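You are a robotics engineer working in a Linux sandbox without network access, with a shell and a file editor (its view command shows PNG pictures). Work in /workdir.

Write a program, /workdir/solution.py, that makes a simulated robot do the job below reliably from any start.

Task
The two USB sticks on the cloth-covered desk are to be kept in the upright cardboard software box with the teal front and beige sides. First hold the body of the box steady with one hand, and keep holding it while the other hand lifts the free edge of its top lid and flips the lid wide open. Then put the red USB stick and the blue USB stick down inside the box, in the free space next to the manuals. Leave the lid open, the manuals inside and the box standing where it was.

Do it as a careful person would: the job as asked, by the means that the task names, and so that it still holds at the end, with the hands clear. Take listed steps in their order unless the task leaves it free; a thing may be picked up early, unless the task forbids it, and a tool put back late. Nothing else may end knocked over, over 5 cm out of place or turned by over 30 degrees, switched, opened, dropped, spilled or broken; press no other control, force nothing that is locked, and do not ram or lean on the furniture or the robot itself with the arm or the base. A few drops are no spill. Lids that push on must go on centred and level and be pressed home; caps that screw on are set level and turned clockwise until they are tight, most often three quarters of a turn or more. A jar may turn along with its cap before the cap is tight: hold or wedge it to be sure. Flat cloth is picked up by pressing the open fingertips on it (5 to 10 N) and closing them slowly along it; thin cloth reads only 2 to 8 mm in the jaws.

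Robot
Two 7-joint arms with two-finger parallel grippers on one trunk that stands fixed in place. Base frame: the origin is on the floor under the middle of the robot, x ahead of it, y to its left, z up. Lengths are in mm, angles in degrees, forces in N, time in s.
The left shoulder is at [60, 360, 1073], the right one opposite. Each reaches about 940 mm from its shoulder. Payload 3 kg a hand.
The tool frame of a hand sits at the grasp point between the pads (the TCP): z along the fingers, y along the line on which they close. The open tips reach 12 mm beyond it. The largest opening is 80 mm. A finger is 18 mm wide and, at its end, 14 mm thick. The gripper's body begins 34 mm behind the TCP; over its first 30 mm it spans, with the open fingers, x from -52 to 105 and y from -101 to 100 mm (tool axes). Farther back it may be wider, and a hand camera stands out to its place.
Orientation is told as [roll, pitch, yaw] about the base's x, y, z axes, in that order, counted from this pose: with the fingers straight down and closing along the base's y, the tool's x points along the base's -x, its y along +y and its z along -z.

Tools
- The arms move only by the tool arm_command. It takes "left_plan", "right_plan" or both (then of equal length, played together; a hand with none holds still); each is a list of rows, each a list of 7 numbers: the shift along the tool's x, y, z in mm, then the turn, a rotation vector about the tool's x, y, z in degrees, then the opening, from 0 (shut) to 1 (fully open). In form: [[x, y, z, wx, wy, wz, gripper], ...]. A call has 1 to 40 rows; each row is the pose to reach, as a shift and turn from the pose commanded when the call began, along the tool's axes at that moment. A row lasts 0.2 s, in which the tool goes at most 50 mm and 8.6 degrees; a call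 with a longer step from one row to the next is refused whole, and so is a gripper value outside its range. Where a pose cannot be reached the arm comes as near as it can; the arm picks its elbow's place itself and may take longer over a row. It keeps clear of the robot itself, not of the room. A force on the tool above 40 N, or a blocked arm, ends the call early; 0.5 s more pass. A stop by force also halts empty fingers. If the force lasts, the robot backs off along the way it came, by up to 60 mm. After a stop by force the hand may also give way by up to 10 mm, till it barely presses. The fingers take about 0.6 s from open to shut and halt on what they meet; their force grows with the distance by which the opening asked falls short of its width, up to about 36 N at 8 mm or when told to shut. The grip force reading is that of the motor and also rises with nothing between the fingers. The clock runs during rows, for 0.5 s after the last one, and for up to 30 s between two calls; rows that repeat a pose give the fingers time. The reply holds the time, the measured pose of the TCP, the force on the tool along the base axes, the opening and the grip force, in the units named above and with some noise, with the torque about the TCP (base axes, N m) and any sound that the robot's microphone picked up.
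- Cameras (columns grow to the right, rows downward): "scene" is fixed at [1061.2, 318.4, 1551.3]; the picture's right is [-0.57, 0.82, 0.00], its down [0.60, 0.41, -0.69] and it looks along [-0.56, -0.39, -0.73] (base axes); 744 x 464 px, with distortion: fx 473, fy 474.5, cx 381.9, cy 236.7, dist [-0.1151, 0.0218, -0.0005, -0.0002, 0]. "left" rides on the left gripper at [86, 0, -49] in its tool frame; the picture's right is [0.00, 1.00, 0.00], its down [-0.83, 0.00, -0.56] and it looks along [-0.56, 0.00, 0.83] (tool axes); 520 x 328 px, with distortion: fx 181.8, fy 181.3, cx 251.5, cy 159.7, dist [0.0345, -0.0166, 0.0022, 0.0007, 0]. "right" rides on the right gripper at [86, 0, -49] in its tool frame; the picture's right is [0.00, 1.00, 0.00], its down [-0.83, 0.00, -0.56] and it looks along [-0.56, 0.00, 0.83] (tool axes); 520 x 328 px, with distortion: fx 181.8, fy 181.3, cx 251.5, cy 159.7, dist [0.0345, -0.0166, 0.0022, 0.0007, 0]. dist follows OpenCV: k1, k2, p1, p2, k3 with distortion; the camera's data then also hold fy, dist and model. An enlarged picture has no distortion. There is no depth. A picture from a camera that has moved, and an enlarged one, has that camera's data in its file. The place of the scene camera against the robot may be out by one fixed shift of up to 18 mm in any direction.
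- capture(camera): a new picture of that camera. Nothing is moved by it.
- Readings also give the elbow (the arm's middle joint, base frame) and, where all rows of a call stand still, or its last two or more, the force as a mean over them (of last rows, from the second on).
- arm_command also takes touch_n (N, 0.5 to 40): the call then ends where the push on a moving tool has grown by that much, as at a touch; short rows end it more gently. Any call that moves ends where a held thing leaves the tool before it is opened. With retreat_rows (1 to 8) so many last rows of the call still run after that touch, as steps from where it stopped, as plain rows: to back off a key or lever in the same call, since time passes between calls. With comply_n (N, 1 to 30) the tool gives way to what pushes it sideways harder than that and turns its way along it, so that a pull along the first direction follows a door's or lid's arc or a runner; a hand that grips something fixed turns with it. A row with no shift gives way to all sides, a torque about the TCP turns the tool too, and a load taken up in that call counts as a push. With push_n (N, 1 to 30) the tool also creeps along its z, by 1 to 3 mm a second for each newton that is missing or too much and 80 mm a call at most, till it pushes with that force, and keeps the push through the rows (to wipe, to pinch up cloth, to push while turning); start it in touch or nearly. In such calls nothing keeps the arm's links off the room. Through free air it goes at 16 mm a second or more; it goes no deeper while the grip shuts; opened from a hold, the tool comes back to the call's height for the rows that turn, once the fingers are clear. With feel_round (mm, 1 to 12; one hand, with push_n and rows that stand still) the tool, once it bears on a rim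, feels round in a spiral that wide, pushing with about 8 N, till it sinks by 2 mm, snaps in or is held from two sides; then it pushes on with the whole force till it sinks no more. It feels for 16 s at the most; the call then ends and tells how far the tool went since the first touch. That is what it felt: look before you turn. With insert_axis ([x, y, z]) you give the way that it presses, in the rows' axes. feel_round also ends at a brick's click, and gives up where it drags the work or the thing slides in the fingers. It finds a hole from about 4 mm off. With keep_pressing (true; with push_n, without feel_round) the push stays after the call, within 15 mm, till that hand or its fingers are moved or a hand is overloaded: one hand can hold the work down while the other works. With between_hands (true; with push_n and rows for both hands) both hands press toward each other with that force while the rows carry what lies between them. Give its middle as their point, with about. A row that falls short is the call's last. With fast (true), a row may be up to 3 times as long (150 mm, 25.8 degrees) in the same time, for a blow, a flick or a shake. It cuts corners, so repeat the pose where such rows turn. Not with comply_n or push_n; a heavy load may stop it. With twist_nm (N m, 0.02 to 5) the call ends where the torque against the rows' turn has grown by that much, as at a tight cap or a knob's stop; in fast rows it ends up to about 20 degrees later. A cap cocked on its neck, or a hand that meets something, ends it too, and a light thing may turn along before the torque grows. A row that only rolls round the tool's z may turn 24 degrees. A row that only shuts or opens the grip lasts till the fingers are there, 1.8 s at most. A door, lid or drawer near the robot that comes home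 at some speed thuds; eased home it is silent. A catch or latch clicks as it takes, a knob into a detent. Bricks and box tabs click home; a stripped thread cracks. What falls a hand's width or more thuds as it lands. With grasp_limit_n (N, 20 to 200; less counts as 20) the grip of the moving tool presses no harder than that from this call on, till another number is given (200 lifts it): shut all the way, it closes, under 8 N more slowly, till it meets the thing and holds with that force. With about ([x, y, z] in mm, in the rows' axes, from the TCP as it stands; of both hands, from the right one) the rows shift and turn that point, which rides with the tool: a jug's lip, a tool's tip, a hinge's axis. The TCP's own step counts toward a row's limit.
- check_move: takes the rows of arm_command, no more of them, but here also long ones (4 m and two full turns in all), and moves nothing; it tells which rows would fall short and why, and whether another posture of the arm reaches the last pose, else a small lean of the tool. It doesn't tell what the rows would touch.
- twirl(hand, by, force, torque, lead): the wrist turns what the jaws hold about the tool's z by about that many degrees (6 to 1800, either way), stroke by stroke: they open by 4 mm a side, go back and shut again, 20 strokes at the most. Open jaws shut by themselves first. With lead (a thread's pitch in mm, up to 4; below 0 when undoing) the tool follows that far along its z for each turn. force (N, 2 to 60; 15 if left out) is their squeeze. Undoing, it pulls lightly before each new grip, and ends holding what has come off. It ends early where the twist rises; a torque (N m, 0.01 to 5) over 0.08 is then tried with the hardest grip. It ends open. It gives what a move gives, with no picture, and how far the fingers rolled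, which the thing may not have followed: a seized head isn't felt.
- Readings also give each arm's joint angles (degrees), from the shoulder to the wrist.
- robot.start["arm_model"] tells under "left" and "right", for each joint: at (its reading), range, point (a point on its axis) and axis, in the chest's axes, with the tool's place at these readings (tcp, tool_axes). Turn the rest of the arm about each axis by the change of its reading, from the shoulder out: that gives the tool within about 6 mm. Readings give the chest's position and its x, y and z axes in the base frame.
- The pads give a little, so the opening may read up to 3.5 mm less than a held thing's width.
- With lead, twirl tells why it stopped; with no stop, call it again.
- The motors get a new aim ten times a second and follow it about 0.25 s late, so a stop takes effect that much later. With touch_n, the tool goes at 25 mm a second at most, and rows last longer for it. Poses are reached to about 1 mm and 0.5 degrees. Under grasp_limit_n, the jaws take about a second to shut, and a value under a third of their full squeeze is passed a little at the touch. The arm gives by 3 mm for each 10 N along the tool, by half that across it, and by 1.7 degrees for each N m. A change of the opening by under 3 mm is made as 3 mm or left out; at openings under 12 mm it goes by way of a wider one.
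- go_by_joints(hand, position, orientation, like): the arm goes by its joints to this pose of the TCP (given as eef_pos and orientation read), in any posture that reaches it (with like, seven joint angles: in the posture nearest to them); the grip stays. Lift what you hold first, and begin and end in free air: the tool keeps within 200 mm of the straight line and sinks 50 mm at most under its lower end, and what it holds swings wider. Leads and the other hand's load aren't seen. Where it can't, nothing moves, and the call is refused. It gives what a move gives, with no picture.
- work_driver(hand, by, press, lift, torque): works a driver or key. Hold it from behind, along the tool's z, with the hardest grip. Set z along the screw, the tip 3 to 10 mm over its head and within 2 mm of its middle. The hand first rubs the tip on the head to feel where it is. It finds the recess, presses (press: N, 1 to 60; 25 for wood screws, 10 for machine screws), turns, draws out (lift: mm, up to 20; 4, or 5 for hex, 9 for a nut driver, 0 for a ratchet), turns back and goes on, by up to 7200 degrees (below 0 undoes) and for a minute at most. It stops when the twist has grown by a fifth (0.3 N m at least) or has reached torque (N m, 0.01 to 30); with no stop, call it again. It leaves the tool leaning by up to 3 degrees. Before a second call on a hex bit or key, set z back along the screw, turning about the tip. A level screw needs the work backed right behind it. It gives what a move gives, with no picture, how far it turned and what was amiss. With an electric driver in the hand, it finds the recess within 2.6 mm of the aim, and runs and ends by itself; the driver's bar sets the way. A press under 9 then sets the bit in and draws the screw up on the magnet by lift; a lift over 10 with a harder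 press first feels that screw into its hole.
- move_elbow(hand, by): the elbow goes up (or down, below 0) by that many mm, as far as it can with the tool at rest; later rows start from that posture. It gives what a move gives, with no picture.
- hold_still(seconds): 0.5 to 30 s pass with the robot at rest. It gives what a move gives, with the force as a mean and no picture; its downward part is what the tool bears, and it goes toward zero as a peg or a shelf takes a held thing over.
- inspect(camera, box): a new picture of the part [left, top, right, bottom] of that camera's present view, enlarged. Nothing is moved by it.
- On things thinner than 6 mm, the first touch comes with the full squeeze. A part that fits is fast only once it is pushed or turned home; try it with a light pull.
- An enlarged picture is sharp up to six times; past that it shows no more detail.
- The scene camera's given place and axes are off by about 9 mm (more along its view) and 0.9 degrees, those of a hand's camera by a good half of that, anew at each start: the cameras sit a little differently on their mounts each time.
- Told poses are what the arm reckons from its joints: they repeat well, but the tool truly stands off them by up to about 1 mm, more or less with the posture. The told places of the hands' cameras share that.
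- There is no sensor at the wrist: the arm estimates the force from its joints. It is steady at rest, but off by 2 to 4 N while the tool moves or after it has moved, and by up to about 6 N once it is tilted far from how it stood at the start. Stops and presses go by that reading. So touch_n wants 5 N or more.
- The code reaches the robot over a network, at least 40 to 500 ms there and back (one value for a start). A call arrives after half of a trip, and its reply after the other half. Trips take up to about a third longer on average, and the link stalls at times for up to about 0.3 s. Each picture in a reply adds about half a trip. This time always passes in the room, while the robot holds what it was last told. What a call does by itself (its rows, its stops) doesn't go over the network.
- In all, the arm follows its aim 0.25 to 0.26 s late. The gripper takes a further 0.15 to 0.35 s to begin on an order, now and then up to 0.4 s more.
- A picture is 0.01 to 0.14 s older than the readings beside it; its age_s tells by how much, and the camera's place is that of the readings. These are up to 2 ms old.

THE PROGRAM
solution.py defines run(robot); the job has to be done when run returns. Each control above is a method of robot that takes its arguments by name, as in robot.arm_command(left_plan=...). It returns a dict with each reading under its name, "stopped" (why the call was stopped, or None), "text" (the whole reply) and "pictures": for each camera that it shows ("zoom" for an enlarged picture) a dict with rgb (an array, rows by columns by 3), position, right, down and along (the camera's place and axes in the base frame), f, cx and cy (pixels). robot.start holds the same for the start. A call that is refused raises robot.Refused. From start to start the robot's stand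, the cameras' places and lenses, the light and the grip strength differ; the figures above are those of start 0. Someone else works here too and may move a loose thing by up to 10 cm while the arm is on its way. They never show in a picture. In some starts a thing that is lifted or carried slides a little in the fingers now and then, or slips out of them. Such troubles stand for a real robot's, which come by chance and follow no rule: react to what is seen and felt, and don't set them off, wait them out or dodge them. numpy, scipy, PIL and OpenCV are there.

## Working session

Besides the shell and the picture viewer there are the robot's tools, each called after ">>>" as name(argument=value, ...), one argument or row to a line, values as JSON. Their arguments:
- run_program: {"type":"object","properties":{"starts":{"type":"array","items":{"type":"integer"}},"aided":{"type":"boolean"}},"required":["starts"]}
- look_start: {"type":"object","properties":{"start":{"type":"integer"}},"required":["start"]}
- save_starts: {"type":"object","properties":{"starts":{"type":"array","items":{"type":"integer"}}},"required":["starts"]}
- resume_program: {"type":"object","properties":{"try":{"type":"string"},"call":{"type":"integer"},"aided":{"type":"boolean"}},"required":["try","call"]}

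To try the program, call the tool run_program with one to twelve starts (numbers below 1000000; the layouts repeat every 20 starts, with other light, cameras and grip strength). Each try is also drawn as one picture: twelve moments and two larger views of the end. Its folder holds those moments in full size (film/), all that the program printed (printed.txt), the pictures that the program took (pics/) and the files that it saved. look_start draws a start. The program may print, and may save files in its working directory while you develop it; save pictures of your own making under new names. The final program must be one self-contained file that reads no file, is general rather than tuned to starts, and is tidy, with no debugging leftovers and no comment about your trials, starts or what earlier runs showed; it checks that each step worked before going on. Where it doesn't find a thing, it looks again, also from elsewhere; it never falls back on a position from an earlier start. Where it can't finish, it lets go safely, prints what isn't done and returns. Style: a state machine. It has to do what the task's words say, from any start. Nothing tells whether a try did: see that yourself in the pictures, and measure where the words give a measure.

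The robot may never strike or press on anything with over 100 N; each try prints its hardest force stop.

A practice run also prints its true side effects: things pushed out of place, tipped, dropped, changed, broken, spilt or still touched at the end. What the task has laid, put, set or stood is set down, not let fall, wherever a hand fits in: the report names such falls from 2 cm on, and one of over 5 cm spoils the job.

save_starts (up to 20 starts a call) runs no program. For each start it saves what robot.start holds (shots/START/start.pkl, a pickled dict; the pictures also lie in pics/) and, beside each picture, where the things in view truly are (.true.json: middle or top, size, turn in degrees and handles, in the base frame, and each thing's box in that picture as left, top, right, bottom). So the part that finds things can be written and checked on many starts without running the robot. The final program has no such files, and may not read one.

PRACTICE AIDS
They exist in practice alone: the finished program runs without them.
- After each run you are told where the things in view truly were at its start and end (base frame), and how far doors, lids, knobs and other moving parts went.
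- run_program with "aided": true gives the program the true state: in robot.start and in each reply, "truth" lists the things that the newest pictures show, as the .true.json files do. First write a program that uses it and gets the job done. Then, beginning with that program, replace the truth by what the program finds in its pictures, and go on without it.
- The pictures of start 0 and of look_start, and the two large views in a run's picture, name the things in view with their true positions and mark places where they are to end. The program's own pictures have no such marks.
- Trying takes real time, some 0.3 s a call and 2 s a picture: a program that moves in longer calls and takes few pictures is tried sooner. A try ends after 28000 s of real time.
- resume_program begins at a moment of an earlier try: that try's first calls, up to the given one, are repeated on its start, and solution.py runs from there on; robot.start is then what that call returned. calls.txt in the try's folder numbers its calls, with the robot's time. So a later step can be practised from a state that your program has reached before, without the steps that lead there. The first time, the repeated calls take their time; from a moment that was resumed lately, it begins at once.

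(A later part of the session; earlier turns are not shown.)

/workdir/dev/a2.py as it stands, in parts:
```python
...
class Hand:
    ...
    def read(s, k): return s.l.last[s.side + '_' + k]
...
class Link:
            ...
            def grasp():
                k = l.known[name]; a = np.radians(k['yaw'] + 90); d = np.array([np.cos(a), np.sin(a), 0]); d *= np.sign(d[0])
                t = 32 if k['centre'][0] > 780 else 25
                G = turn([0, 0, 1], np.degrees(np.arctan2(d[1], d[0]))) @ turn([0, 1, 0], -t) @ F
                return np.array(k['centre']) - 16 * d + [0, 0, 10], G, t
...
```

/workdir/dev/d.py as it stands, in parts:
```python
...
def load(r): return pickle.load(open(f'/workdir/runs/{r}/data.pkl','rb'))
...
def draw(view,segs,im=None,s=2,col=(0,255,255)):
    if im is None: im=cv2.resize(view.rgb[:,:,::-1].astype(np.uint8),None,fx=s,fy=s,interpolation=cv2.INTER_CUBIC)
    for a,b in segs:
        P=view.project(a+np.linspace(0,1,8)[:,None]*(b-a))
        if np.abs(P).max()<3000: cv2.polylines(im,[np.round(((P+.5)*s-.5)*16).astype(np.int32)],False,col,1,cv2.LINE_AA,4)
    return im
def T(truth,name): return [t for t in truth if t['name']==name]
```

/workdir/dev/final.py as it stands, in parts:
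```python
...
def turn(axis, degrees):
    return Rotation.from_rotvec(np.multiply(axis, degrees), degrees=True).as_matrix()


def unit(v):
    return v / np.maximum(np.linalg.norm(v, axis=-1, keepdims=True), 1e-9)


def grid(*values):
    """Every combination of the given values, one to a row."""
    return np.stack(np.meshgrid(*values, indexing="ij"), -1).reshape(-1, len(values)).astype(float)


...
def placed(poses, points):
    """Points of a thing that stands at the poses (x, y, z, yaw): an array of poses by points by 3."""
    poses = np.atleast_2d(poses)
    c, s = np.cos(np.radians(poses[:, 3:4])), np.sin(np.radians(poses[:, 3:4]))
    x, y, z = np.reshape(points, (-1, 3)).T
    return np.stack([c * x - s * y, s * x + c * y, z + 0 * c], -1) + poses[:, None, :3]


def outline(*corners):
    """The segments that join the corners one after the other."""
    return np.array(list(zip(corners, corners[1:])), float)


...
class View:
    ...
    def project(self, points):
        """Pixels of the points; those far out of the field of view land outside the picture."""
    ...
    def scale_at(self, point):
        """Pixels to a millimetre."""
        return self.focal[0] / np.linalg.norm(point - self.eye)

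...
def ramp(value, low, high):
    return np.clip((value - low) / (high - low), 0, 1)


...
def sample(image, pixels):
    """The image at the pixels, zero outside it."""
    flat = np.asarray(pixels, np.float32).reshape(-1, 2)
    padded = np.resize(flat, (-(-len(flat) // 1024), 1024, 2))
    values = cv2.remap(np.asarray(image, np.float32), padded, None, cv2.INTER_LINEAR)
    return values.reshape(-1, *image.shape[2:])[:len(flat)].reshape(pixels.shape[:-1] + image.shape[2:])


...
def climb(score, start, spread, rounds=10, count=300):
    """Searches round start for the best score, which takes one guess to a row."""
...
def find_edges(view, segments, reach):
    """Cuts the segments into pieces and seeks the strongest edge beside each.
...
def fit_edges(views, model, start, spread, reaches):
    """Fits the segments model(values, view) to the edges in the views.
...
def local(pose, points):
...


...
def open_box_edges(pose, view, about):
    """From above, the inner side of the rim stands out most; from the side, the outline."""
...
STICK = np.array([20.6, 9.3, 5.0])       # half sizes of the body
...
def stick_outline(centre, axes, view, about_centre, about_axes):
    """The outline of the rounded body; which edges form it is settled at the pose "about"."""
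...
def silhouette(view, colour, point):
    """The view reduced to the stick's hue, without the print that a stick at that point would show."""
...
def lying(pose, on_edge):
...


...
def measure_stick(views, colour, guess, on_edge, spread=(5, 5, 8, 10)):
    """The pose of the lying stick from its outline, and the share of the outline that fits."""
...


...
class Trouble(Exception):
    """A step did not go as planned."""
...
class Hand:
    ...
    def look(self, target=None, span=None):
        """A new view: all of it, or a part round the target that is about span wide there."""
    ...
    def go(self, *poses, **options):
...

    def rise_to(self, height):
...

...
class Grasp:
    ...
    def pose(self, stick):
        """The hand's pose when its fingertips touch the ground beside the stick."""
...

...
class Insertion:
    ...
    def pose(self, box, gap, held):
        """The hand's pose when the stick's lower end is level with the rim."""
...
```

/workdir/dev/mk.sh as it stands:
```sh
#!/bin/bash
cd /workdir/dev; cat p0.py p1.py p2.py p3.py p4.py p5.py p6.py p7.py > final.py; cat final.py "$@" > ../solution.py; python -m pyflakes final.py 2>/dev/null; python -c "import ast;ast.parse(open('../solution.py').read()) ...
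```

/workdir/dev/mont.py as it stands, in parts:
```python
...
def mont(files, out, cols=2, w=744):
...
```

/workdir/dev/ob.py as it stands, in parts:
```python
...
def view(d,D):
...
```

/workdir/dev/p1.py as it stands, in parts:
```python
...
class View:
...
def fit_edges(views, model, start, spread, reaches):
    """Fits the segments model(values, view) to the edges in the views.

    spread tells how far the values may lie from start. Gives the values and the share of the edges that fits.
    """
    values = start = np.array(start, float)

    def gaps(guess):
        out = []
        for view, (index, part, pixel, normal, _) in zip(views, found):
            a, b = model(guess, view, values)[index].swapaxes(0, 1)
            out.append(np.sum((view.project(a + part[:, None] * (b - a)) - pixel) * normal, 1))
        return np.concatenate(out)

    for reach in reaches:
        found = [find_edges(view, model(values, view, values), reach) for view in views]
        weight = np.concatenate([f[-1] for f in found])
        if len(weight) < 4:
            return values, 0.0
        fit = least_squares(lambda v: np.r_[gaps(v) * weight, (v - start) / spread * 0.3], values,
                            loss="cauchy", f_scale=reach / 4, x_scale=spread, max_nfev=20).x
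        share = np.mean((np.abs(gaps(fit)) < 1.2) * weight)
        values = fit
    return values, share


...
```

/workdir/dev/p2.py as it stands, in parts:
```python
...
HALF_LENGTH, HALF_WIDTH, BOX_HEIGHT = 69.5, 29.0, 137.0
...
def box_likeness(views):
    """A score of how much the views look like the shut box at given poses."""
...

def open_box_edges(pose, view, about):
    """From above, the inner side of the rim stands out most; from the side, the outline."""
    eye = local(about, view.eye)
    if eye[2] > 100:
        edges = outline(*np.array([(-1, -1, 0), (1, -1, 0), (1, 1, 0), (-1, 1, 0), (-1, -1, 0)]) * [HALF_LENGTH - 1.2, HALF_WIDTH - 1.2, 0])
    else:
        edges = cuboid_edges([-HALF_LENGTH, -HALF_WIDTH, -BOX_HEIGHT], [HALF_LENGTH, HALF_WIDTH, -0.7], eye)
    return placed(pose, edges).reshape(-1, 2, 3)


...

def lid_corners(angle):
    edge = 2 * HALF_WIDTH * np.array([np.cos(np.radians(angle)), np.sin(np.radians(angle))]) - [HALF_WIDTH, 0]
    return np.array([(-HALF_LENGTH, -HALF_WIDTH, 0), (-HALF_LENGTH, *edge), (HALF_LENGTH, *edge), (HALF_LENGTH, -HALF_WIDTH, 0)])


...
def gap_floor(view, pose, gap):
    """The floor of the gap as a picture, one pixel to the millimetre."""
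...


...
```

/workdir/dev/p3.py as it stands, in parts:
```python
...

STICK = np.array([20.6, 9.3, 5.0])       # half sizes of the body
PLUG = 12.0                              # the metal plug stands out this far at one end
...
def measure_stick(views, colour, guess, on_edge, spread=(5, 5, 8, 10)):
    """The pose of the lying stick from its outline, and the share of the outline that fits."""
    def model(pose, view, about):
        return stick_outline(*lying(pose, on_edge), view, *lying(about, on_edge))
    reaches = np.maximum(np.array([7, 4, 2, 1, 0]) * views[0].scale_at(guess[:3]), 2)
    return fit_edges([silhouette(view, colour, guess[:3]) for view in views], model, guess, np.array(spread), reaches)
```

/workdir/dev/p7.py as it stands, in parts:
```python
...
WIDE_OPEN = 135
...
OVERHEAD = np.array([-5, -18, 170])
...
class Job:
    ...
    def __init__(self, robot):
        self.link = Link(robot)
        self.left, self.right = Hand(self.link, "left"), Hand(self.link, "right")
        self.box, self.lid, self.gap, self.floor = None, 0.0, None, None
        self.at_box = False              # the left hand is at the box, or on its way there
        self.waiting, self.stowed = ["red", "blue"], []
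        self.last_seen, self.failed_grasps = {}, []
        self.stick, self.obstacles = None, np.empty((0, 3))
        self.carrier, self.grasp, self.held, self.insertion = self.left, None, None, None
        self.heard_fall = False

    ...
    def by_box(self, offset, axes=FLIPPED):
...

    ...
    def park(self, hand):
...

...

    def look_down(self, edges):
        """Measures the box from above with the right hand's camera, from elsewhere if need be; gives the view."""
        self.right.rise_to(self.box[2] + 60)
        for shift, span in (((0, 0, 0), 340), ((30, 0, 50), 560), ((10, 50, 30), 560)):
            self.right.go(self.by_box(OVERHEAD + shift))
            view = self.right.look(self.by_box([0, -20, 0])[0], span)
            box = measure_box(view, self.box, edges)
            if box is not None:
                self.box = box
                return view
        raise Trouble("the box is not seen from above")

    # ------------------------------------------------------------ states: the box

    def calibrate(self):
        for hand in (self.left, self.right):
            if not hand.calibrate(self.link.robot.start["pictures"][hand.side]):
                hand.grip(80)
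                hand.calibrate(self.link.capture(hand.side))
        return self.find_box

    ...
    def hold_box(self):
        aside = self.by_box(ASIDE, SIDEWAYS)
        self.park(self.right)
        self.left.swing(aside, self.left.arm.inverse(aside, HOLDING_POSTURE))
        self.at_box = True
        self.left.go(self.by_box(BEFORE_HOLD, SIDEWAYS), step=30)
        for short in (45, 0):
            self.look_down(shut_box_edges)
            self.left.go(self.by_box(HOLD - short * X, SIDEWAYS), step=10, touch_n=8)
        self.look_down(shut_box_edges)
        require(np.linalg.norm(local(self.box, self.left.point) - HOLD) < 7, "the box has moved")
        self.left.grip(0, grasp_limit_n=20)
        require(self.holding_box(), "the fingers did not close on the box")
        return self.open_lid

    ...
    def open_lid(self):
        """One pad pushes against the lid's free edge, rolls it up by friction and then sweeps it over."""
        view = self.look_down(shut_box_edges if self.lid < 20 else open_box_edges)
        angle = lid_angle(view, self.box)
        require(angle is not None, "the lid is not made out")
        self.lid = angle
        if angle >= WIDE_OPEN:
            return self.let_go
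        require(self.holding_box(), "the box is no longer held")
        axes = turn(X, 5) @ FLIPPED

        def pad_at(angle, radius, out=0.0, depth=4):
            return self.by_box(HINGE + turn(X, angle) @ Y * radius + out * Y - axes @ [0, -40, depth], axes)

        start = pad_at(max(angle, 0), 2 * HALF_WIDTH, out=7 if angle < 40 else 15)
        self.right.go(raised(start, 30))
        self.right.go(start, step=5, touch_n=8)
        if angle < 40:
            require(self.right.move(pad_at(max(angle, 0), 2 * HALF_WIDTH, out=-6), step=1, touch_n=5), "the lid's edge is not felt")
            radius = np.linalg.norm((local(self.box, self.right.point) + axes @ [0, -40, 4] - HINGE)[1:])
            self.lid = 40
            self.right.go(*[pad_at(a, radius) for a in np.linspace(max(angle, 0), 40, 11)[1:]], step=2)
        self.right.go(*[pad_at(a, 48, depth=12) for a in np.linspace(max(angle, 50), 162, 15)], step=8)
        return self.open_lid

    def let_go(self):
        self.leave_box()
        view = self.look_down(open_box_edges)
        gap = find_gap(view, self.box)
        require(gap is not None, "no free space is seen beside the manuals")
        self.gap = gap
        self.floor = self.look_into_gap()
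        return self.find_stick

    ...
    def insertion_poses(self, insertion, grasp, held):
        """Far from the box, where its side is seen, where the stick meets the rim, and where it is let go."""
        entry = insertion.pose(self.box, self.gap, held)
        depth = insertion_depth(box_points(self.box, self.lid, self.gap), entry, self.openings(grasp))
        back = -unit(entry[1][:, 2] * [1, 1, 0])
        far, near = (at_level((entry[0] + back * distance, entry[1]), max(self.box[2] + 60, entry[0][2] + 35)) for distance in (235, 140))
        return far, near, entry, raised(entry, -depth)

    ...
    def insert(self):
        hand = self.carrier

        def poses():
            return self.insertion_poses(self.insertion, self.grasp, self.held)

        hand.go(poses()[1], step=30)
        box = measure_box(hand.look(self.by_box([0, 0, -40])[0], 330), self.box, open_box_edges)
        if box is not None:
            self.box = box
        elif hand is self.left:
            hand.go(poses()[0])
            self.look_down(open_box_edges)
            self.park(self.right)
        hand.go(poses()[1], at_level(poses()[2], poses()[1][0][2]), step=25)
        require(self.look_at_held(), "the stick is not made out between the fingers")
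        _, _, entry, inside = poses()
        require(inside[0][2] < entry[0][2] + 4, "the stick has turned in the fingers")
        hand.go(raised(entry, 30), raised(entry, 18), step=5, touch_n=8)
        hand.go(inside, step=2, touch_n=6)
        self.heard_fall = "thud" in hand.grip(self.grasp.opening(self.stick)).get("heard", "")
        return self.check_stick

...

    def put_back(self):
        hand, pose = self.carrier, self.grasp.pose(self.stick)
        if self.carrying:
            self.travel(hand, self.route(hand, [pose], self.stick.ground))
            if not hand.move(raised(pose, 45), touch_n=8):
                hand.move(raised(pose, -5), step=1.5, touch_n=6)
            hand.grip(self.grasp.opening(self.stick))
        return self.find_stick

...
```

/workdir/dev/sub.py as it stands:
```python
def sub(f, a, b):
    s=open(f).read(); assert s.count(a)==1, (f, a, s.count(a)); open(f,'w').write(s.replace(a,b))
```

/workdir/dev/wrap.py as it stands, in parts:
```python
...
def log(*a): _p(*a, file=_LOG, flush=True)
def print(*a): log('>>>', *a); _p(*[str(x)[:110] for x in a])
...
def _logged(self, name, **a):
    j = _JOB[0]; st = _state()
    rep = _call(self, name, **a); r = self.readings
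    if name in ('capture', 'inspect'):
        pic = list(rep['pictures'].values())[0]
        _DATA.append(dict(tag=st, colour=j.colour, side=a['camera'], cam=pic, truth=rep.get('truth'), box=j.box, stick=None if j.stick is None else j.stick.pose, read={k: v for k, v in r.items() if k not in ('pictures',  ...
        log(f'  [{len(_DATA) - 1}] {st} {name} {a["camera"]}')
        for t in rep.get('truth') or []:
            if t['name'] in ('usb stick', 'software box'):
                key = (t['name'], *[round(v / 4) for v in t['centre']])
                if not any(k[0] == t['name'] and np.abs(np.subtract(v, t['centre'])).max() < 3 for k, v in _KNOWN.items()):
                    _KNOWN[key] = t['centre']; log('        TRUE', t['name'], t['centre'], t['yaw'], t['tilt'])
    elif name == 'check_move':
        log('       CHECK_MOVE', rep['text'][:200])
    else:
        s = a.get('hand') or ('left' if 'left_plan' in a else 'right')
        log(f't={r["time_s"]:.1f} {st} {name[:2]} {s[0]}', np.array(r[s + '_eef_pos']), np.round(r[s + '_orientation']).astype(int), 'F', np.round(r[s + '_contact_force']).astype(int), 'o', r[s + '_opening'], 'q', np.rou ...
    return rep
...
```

```bash
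cd /workdir/dev; cat d.py mont.py; grep -n "^  \[" ../runs/013_start0/log.txt | sed -n 12,30p; grep -n "^  \[" ../runs/013_start3/log.txt | grep -i "insert\|check"
```

```text
import sys, pickle, cv2, numpy as np, json, glob
sys.path.insert(0,'/workdir/dev')
from mont import mont
np.set_printoptions(precision=1, suppress=True, linewidth=200)
def load(r): return pickle.load(open(f'/workdir/runs/{r}/data.pkl','rb'))
def get(D,tag,side=None): return [d for d in D['data'] if d['tag']==tag and side in (None,d['side'])]
RUNS=['009_start%d'%i for i in (0,1,2,4,5,6)]
def parts(*names):
    g={}
    for n in names: exec(compile(open(f'/workdir/dev/{n}.py').read(),n,'exec'),g)
    g.pop('__builtins__',None); return g
def draw(view,segs,im=None,s=2,col=(0,255,255)):
    if im is None: im=cv2.resize(view.rgb[:,:,::-1].astype(np.uint8),None,fx=s,fy=s,interpolation=cv2.INTER_CUBIC)
    for a,b in segs:
        P=view.project(a+np.linspace(0,1,8)[:,None]*(b-a))
        if np.abs(P).max()<3000: cv2.polylines(im,[np.round(((P+.5)*s-.5)*16).astype(np.int32)],False,col,1,cv2.LINE_AA,4)
    return im
def T(truth,name): return [t for t in truth if t['name']==name]
import sys, cv2, numpy as np
def mont(files, out, cols=2, w=744):
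    ims = []
    for f in files:
        im = cv2.imread(f) if isinstance(f, str) else f
        im = cv2.resize(im, (w, int(round(im.shape[0] * w / im.shape[1]))), interpolation=cv2.INTER_CUBIC if w > im.shape[1] else cv2.INTER_AREA)
        if isinstance(f, str): cv2.putText(im, '/'.join(f.split('/')[-3::2]), (5, 16), 0, 0.5, (0, 255, 255), 1)
        ims.append(im)
    h = max(i.shape[0] for i in ims)
    ims = [np.pad(i, ((0, h - i.shape[0]), (0, 0), (0, 0))) for i in ims]
    while len(ims) % cols: ims.append(ims[0] * 0)
    cv2.imwrite(out, np.vstack([np.hstack(ims[i:i + cols]) for i in range(0, len(ims), cols)]))
if __name__ == '__main__':
    mont(sys.argv[3:], 'dev/m.png', int(sys.argv[1]), int(sys.argv[2]))
52:  [11] find_stick.scan capture left
54:  [12] find_stick.scan capture left
56:  [13] find_stick.scan capture left
58:  [14] find_stick.recognise inspect left
62:  [15] find_stick.recognise inspect left
68:  [16] find_stick.scan capture left
70:  [17] find_stick.scan capture left
72:  [18] find_stick.scan capture left
74:  [19] find_stick.recognise inspect left
78:  [20] find_stick.recognise inspect left
84:  [21] find_stick.scan capture left
86:  [22] find_stick.scan capture left
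88:  [23] find_stick.scan capture left
90:  [24] find_stick.recognise inspect left
94:  [25] find_stick.recognise inspect left
100:  [26] find_stick.scan capture left
102:  [27] find_stick.scan capture left
104:  [28] find_stick.scan capture left
106:  [29] find_stick.recognise inspect left
194:  [55] insert inspect left
198:  [56] insert.look_at_held inspect left
207:  [57] check_stick.look_down inspect right
211:  [58] check_stick.look_into_gap inspect right
306:  [87] insert inspect left
310:  [88] insert.look_at_held inspect left
324:  [90] insert inspect left
328:  [91] insert.look_at_held inspect left
342:  [93] insert inspect left
346:  [94] insert.look_at_held inspect left
355:  [95] check_stick.look_down inspect right
359:  [96] check_stick.look_into_gap inspect right
```

```bash
cd /workdir/dev; cat > t21.py <<'EOF'
from ob import *
import re
def show(v,col,pose,on_edge):
    plain=silhouette(v,col,pose[:3]); segs=stick_outline(*lying(pose,on_edge),v,*lying(pose,on_edge))
    im=draw(v,segs,s=2)
    idx,part,pix,nor,st=find_edges(plain,segs,4)
    for p,k in zip(pix,st): cv2.circle(im,tuple(np.round((p+.5)*2-.5).astype(int)),2,(0,255,0) if k>.9 else (255,0,255),-1)
    c=(v.project(pose[:3])*2).astype(int); r=int(36*v.scale_at(pose[:3])*2)
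    return cv2.getRectSubPix(im,(2*r,2*r),tuple(c.astype(float)))
ims=[]
for r in ('013_start0','013_start1','013_start3'):
    D=load(r); n=0
    for i,d in enumerate(D['data']):
        if d['tag']=='find_stick' and n<4:
            v=view(d,D); ts=T(d['truth'],'usb stick'); col=d['colour']
            t=min(ts,key=lambda t:np.linalg.norm(v.project(np.array(t['centre']))-v.size/2))
            g=np.r_[np.array(t['centre'])-[6,0,0],t['yaw']+90]
            p,s=measure_stick([v],col,g,False); print(r,i,col,p-g,round(float(s),2),v.scale_at(g[:3]).round(1)); ims.append(show(v,col,p,False)); n+=1
mont(ims,'m.png',4,400)
EOF
python t21.py
```

```text
013_start0 95 blue [  1.3   2.8 -13.4  -0.4] 0.83 3.3
013_start0 96 blue [-2.3 -0.7 -9.1 -0.5] 0.92 3.3
013_start0 101 blue [  1.    2.9 -12.   -0.4] 0.84 3.3
013_start0 102 blue [ -2.9  -1.4 -10.7  -0.4] 0.87 3.3
013_start1 20 red [  2.5   2.  -10.6   0.2] 0.82 3.2
013_start1 21 red [ 0.9 -0.7  1.9  0.2] 0.67 3.2
013_start1 27 red [ 2.4  1.5 -9.9  0.2] 0.87 3.2
013_start1 28 red [ 1.3 -0.5  1.5  0.2] 0.67 3.2
013_start3 21 red [  1.5   3.8 -10.6   0.3] 0.83 3.3
013_start3 22 red [0.8 3.1 2.4 0.3] 0.67 3.3
013_start3 28 red [ 1.4  3.8 -9.6  0.3] 0.83 3.4
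013_start3 29 red [0.6 2.7 1.7 0.3] 0.67 3.3
```

View /workdir/dev/m.png

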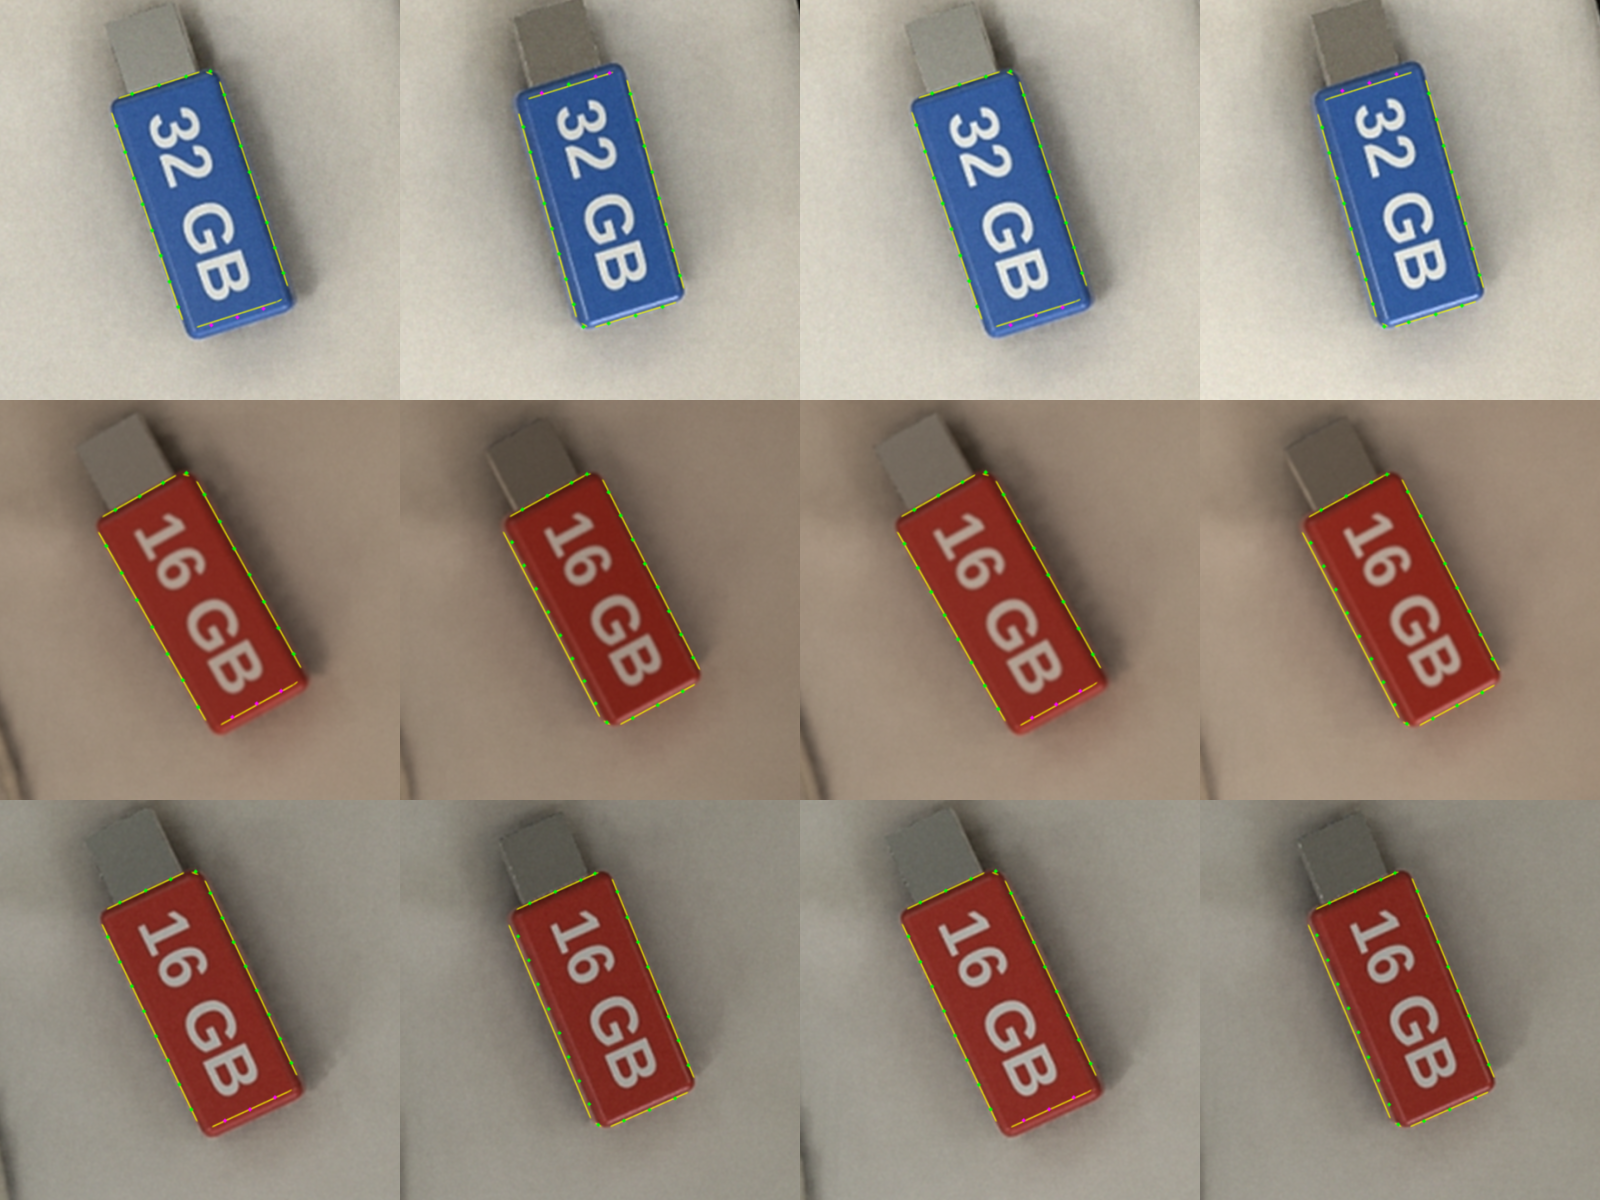

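```bash
cd /workdir/dev; cat > t22.py <<'EOF'
from ob import *
import ob
items=[]
for r in ('013_start0','013_start1','013_start3','011_start0','011_start1','011_start3'):
    D=load(r); n=Counter()
    for i,d in enumerate(D['data']):
        if d['tag'] in ('find_stick','pick') and n[d['tag'],d['colour']]<2:
            v=view(d,D); ts=T(d['truth'],'usb stick'); col=d['colour']
            if not ts: continue
            t=min(ts,key=lambda t:np.linalg.norm(v.project(np.array(t['centre']))-v.size/2))
            g=np.r_[np.array(t['centre'])-6*turn(Z,t['yaw']+90)@X,t['yaw']+90]
            if np.linalg.norm(v.project(g[:3])-v.size/2)>100: continue
            n[d['tag'],col]+=1
            if not items: print(t)
            pl=silhouette(v,col,g[:3])
            def model(val,view,about):
                ob.STICK[:]=val[3],val[4],5.0
                return stick_outline(*lying(np.r_[val[:2],g[2],val[2]],0),view,*lying(np.r_[about[:2],g[2],about[2]],0))
            reaches = np.maximum(np.array([7, 4, 2, 1, 0]) * v.scale_at(g[:3]), 2)
            val,s=fit_edges([pl],model,[g[0],g[1],g[3],20.6,9.1],np.array([5,5,5,3,3]),reaches)
            items.append(val); e=(v.eye-g[:3])
            print(r,d['tag'],col,e.round(),np.round(val-[g[0],g[1],g[3],0,0],2).tolist(),round(float(s),2))
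EOF
python t22.py
```

```text
{'name': 'usb stick', 'centre': [625.0, 180.0, 755.0], 'size': [19.0, 10.0, 54.0], 'yaw': -90.0, 'tilt': 90, 'foot_top_z': [750.0, 760.0]}
013_start0 find_stick blue [-13. -51. 319.] [-0.34, 0.63, -0.41, 20.83, 8.9] 0.96
013_start0 find_stick blue [ 17.  46. 318.] [-0.99, 0.62, -0.44, 20.83, 8.95] 0.96
013_start1 find_stick red [-13. -47. 331.] [1.1, 0.43, 0.14, 20.84, 9.0] 0.96
013_start1 find_stick red [ 35.  41. 332.] [0.64, -1.18, 0.07, 20.8, 9.07] 1.0
013_start1 pick red [ 48.  16. 176.] [0.7, -0.13, 0.02, 20.09, 9.22] 1.0
013_start3 find_stick red [-17. -45. 314.] [0.05, 2.2, 0.28, 20.82, 8.99] 0.96
013_start3 find_stick red [ 24.  46. 315.] [0.58, 2.48, 0.28, 20.8, 9.01] 0.96
013_start3 pick red [ 34.   9. 159.] [-0.02, 0.64, 0.33, 20.69, 9.35] 1.0
013_start3 pick red [ 34.   6. 118.] [0.57, 0.19, 0.31, 20.18, 9.33] 1.0
013_start3 find_stick blue [-14. -49. 316.] [0.16, 3.32, 0.28, 20.85, 8.9] 0.96
013_start3 find_stick blue [ 17.  47. 317.] [0.11, 2.91, 0.27, 20.84, 9.01] 1.0
013_start3 pick blue [ 43.   2. 157.] [-0.16, 0.63, 0.24, 20.56, 9.28] 1.0
013_start3 pick blue [ 44.   1. 111.] [-0.16, 0.15, 0.26, 20.45, 9.22] 1.0
011_start0 pick red [ 41.  -2. 167.] [-0.64, -0.83, -0.39, 20.64, 9.36] 1.0
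011_start0 pick red [ 40.  -4. 118.] [-0.48, -1.52, -0.37, 20.58, 9.29] 1.0
011_start1 pick red [ 47.  17. 178.] [0.77, 0.12, 0.02, 20.1, 9.21] 1.0
011_start1 pick red [ 46.  16. 127.] [0.17, -0.56, 0.02, 20.02, 9.13] 0.96
011_start1 pick blue [ 63.   1. 168.] [0.06, -0.3, 0.03, 20.42, 9.25] 1.0
011_start1 pick blue [ 61.   1. 119.] [0.46, -0.26, 0.07, 19.58, 9.23] 1.0
011_start3 pick red [ 43.   3. 159.] [-0.24, 0.48, 0.23, 20.59, 9.29] 1.0
011_start3 pick red [ 43.   0. 111.] [-0.02, 0.04, 0.25, 20.46, 9.25] 1.0
```

```bash
cd /workdir/dev; python - <<'EOF'
from sub import sub
sub('p1.py','share = np.mean((np.abs(gaps(fit)) < 1.2) * weight)','share = np.mean((np.abs(gaps(fit)) < 0.6 * reach) * weight)')
sub('p3.py','np.array([7, 4, 2, 1, 0]) * views[0]','np.array([7, 4, 2, 1.3]) * views[0]')
sub('p3.py','np.array([20.6, 9.3, 5.0]) ','np.array([20.7, 9.2, 5.0]) ')
EOF
./mk.sh wrap.py; cat > t23.py <<'EOF'
from ob import *
rng=np.random.default_rng(0)
for r in sys.argv[1:]:
    D=load(r); n=Counter(); L=D['data']
    for i,d in enumerate(L):
        if d['tag'] in ('find_stick','pick') and n[d['tag'],d['colour']]<2:
            v=view(d,D); ts=T(d['truth'],'usb stick'); col=d['colour']
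            if not ts: continue
            t=min(ts,key=lambda t:np.linalg.norm(v.project(np.array(t['centre']))-v.size/2))
            g=np.r_[np.array(t['centre'])-6*turn(Z,t['yaw']+90)@X,t['yaw']+90]
            if np.linalg.norm(v.project(g[:3])-v.size/2)>100: continue
            n[d['tag'],col]+=1
            s=g+rng.normal(size=4)*[1.5,1.5,5 if d['tag']!='pick' else 1,2]
            out=[]
            for V in ([v],)+(([view(L[i-1],D),v],) if L[i-1]['tag']==d['tag']=='find_stick' else ()):
                p,sh=measure_stick(V,col,s,False,*([(5,5,2,10)] if d['tag']=='pick' else [])); _,sh2=measure_stick(V,col,s,True); out+=[p-g,'%.2f/%.2f'%(sh,sh2)]
            print(r,d['tag'],col,*out)
EOF
python t23.py 013_start0 013_start1 013_start3 011_start1
```

```text
1286 final.py
013_start0 find_stick blue [ 0.6  1.9 -7.6 -0.4] 0.87/0.55
013_start0 find_stick blue [-1.2  0.4 -1.7 -0.6] 1.00/0.55 [-0.7  0.6 -0.5 -0.6] 1.00/0.48
013_start1 find_stick red [ 1.2  0.5 -0.9  0.1] 1.00/0.62
013_start1 find_stick red [ 0.6 -1.2 -0.2  0. ] 1.00/0.53 [ 1.  -0.5  4.2  0.2] 1.00/0.54
013_start1 pick red [-0.2 -0.4 -3.2 -0.2] 1.00/0.50
013_start3 find_stick red [ 0.2  2.4 -1.2  0.2] 1.00/0.55
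013_start3 find_stick red [ 0.5  2.4 -0.8  0.2] 1.00/0.64 [ 0.3  2.3 -1.3  0.2] 1.00/0.57
013_start3 pick red [0.1 0.7 0.7 0.3] 1.00/0.52
013_start3 pick red [0.2 0.2 0.6 0.3] 1.00/0.52
013_start3 find_stick blue [ 1.1  4.6 -7.6  0.3] 0.87/0.67
013_start3 find_stick blue [ 0.1  2.9 -0.5  0.2] 1.00/0.55 [0.1 3.  0.6 0.2] 1.00/0.57
013_start3 pick blue [-0.2  0.6 -0.3  0.2] 1.00/0.50
013_start3 pick blue [-0.4  0.2 -0.7  0.3] 1.00/0.48
011_start1 pick red [-0.1 -0.2 -3.3 -0.2] 1.00/0.71
011_start1 pick red [-0.9 -1.  -3.  -0.2] 1.00/0.57
011_start1 pick blue [-0.3 -0.3 -0.9  0.1] 1.00/0.77
011_start1 pick blue [-0.6 -0.3 -0.1  0. ] 0.85/0.50
```

```bash
cd /workdir/dev; cat > t24.py <<'EOF'
from ob import *
D=load('013_start3'); ims=[]
for i in (55,87,90,93,57,95):
    d=D['data'][i]; v=view(d,D); t=T(d['truth'],'software box')[0]; g=np.r_[t['centre'][:2],937,(t['yaw']+90)%180-90]
    print(i,g,d['box'],local(g,v.eye))
    ims.append(draw(v,open_box_edges(g,v,g),s=2))
mont(ims,'m.png',2,800)
EOF
python t24.py
```

```text
55 [ 700. -241.  937.    0.] [ 701.1 -241.4  935.8   -0.4] [ 28.6 213.3  14.4]
87 [ 700. -241.  937.    0.] [ 701.  -241.9  938.9   -0.5] [-21.6 206.6  11.1]
90 [ 700. -241.  937.    0.] [ 699.2 -240.3  938.4   15.1] [-77.9 192.8  11.2]
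93 [ 700. -241.  937.    0.] [ 697.9 -228.4  939.2    2.5] [-35.8 215.9  12.1]
57 [ 700. -241.  937.    0.] [ 698.9 -240.6  938.5    1.6] [ 77.1 -14.6 213.1]
95 [ 700. -241.  937.    0.] [ 700.7 -236.9  938.6    3. ] [ 79.6  -8.5 212.8]
```

View /workdir/dev/m.png

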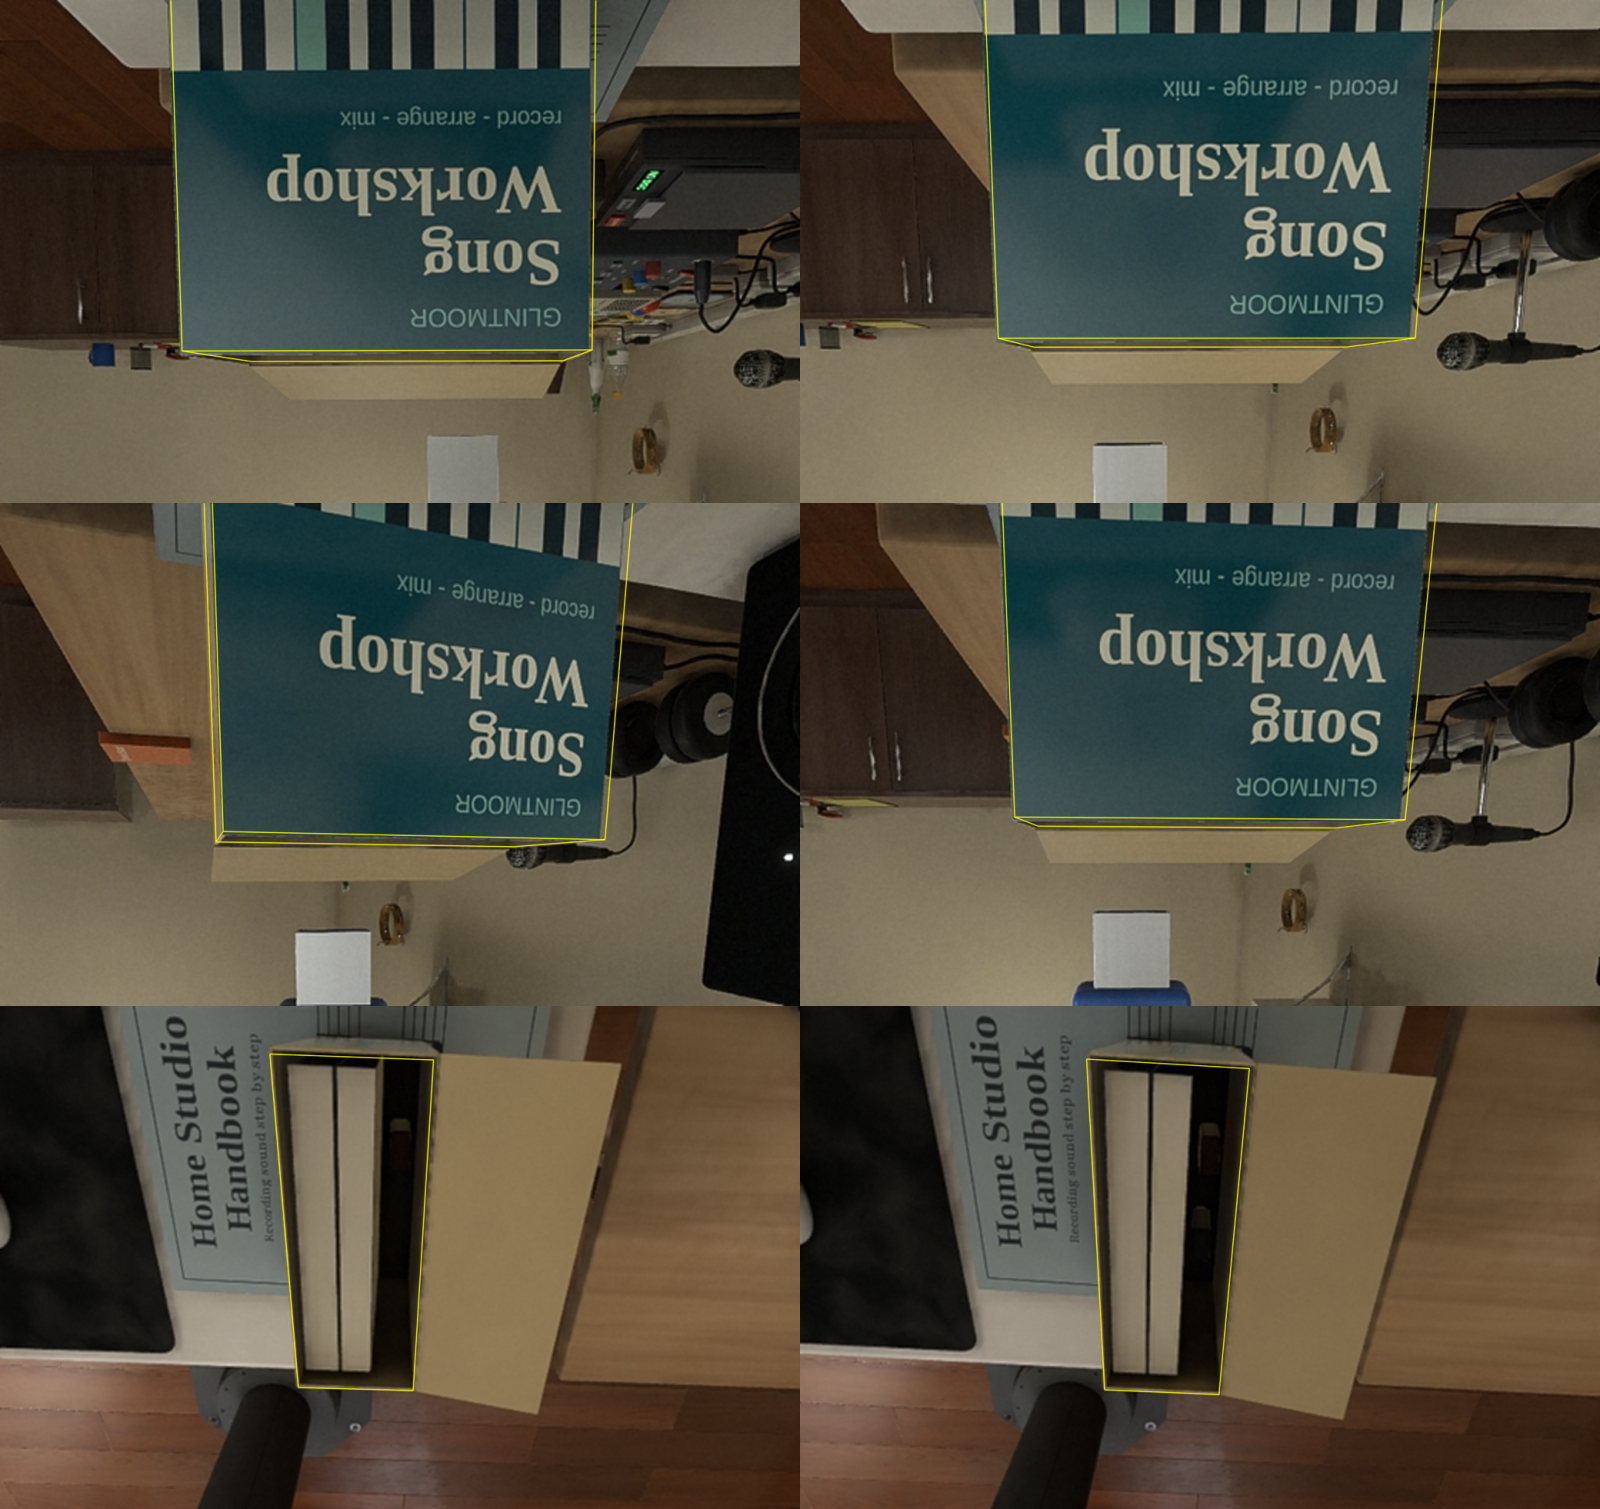

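```bash
cd /workdir/dev; python - <<'EOF'
from sub import sub
s=open('p2.py').read()
a=s.index('def open_box_edges'); b=s.index('def lid_corners')
s=s[:a]+'''def open_box_edges(pose, *_):
    """The inner side of the rim, which stands out most from above."""
    corners = np.array([(-1, -1, 0), (1, -1, 0), (1, 1, 0), (-1, 1, 0), (-1, -1, 0)]) * [HALF_LENGTH - 1.2, HALF_WIDTH - 1.2, 0]
    return placed(pose, outline(*corners)).reshape(-1, 2, 3)


def top_pattern(view, poses):
    """Light and dark over the top and the lid of the open box at each pose, as a unit vector."""
    points = grid(np.linspace(-76, 76, 20), np.linspace(-60, 32, 24), [0])
    seen = sample(cv2.GaussianBlur(view.log.mean(-1), (0, 0), 2), view.project(placed(poses, points)))
    return unit(seen - seen.mean(1, keepdims=True))


def measure_box(view, last, pattern=None, height_known=True):
    """The pose of the box in one close view, near its last pose or wherever it has been moved; or None.

    The box is taken to be shut unless the pattern of its open top is given.
    """
    edges = shut_box_edges if pattern is None else open_box_edges
    score = box_likeness([view]) if pattern is None else lambda poses: top_pattern(view, poses) @ pattern

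    def fit(guess):
        pose, share = fit_edges([view], edges, guess, np.array([5, 5, 1 if height_known else 8, 3]), (9, 6, 4, 2.5, 2))
        if pattern is not None:
            share *= ramp(score(pose)[0], 0.5, 0.85)
        return pose, share * (not height_known or abs(pose[2] - last[2]) < 6)

    best = fit(last)
    if best[1] < 0.75:
        guesses = last + grid(*[np.arange(-120, 121, 10)] * 2, [0], [-20, -10, 0, 10, 20])
        rough, _ = climb(score, guesses[score(guesses).argmax()], [8, 8, 1 if height_known else 10, 4])
        fits = [fit(np.r_[view.eye + (rough[:3] - view.eye) * far, rough[3]]) for far in np.arange(0.85, 1.16, 0.05)]
        best = max([best] + fits, key=lambda found: found[1])
    return best[0] if best[1] >= 0.6 else None


'''+s[b:]
open('p2.py','w').write(s)
s=open('p7.py').read()
a=s.index('    def look_down'); b=s.index('    # ------------------------------------------------------------ states: the box')
s=s[:a]+'''    def view_from_above(self, shift=(0, 0, 0), span=340):
        self.right.rise_to(self.box[2] + 60)
        self.right.go(self.by_box(OVERHEAD + shift))
        return self.right.look(self.by_box([0, -20, 0])[0], span)

    def locate_box(self):
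        """Measures the box from above with the right hand's camera, from elsewhere if need be; gives the view."""
        for shift, span in (((0, 0, 0), 340), ((30, 0, 50), 560), ((10, 40, 30), 560)):
            view = self.view_from_above(shift, span)
            box = measure_box(view, self.box, self.pattern)
            if box is not None:
                self.box = box
                return view
        raise Trouble("the box is not seen from above")

'''+s[b:]
s=s.replace('self.look_down(shut_box_edges)','self.locate_box()').replace('view = self.look_down(open_box_edges)','view = self.locate_box()')
open('p7.py','w').write(s)
sub('p7.py','view = self.look_down(shut_box_edges if self.lid < 20 else open_box_edges)','view = self.locate_box() if self.lid < 10 else self.view_from_above()')
sub('p7.py','''        if angle >= WIDE_OPEN:
            return''','''        if angle >= WIDE_OPEN:
            self.pattern = top_pattern(view, self.box)[0]
            return''')
sub('p7.py','self.box, self.lid, self.gap, self.floor = None, 0.0, None, None','self.box, self.lid = None, 0.0\n        self.pattern, self.gap, self.floor = None, None, None')
sub('p7.py','''        box = measure_box(hand.look(self.by_box([0, 0, -40])[0], 330), self.box, open_box_edges)
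        if box is not None:
            self.box = box
        elif hand is self.left:
            hand.go(poses()[0])
            self.look_down(open_box_edges)
            self.park(self.right)
''','''        if hand is self.left:
            self.locate_box()
            self.park(self.right)
''')
sub('p7.py','"""Far from the box, where its side is seen, where the stick meets the rim, and where it is let go."""','"""Far from the box, near it, where the stick meets the rim, and where it is let go."""')
sub('p7.py','''    def put_back(self):
        hand, pose = self.carrier, self.grasp.pose(self.stick)
        if self.carrying:
''','''    def put_back(self):
        if self.carrying:
            hand, pose = self.carrier, self.grasp.pose(self.stick)
''')
sub('wrap.py',"'o', r[s + '_opening'], 'q', np.round(r[s + '_joint angles']).astype(int),","'o', r[s + '_opening'], 'e', np.round(r[s + '_elbow']).astype(int),")
EOF
./mk.sh wrap.py; grep -n look_down p7.py; cat > t25.py <<'EOF'
from ob import *
import time
rng=np.random.default_rng(1); ims=[]
for r in ('013_start3','011_start0','011_start1','011_start3'):
    D=load(r); L=D['data']
    o=[d for d in L if d['tag']=='open_lid.look_down']; v=view(o[1],D); b0=o[1]['box']; pat=top_pattern(v,b0)[0]
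    for d in L:
        if d['tag'] in ('let_go.look_down','check_stick.look_down'):
            v=view(d,D); t=T(d['truth'],'software box')[0]; g=np.r_[t['centre'][:2],937,(t['yaw']+90)%180-90]
            b=measure_box(v,b0,pat); print(r,d['tag'],b-g,'ncc %.2f'%(top_pattern(v,b)@pat)[0],'shifted',np.round(top_pattern(v,b+np.array([[0,3,0,0],[0,6,0,0],[6,0,0,0],[0,0,0,4]]))@pat*100))
            t=time.time(); E=[]
            for sc in (5,8,15,40,70):
                m=measure_box(v,b0+np.r_[rng.uniform(-sc,sc,2),0,rng.uniform(-8,8)],pat); E.append(None if m is None else round(np.abs(m-b).max(),1))
            print('    ',[e and float(e) for e in E],'%.1f'%(time.time()-t))
        if d['tag'].endswith('look_into_gap'):
            f=gap_floor(view(d,D),b,-17.8); print('   floor',np.median(f,(0,1)),f.max((0,1)))
            ims.append(cv2.resize(np.clip(f[:,:,::-1]*5,0,255).astype(np.uint8),None,fx=5,fy=5,interpolation=cv2.INTER_NEAREST)); ims.append(ims[-1][:,:8]*0+255)
cv2.imwrite('m.png',np.hstack(ims))
EOF
python t25.py
```

```text
1295 final.py
013_start3 let_go.look_down [ 1.2 -0.7  1.7 -0.5] ncc 0.90 shifted [86. 64. 81. 85.]
     [np.float64(0.0), 2.8, 4.8, 2.9, 2.9] 2.3
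   floor [7.6 5.6 2.7] [13.3  9.4  4.7]
013_start3 check_stick.look_down [ 1.  -0.9  1.9 -0.5] ncc 0.88 shifted [90. 72. 58. 86.]
     [np.float64(0.0), 3.0, 3.0, 3.0, 3.0] 2.4
   floor [7.9 5.5 2.8] [40.3 34.  21.7]
013_start3 check_stick.look_down [ 0.9 -1.   1.5 -0.4] ncc 0.84 shifted [91. 77. 69. 84.]
     [np.float64(0.0), 2.9, 2.9, 2.9, 2.9] 2.5
   floor [6.8 5.  3.2] [41.1 35.1 25.2]
011_start0 let_go.look_down [-1.  -1.1 -2.1 -0.6] ncc 0.92 shifted [85. 58. 84. 86.]
     [np.float64(0.0), 4.1, np.float64(0.0), np.float64(0.0), np.float64(0.0)] 2.0
   floor [8.5 5.7 2.8] [127.6 113.1  86.6]
011_start1 let_go.look_down [-0.7 -1.9  1.2  0.3] ncc 0.94 shifted [78. 50. 86. 85.]
     [2.9, 2.9, 2.9, 2.9, 2.9] 2.5
   floor [7.7 5.  2.5] [16.9 11.9  7.1]
011_start1 check_stick.look_down [-0.7 -2.1  1.3  0.5] ncc 0.94 shifted [79. 53. 86. 84.]
     [2.9, 2.9, 2.9, 2.9, 2.9] 3.0
   floor [6.6 4.5 2.4] [86.9 70.2 49.9]
011_start3 let_go.look_down [ 0.8 -0.7  1.3 -0.6] ncc 0.88 shifted [88. 65. 81. 84.]
     [2.7, 2.8, 2.8, 2.7, 2.8] 2.6
   floor [7.4 5.4 2.7] [12.9  9.3  4.6]
```

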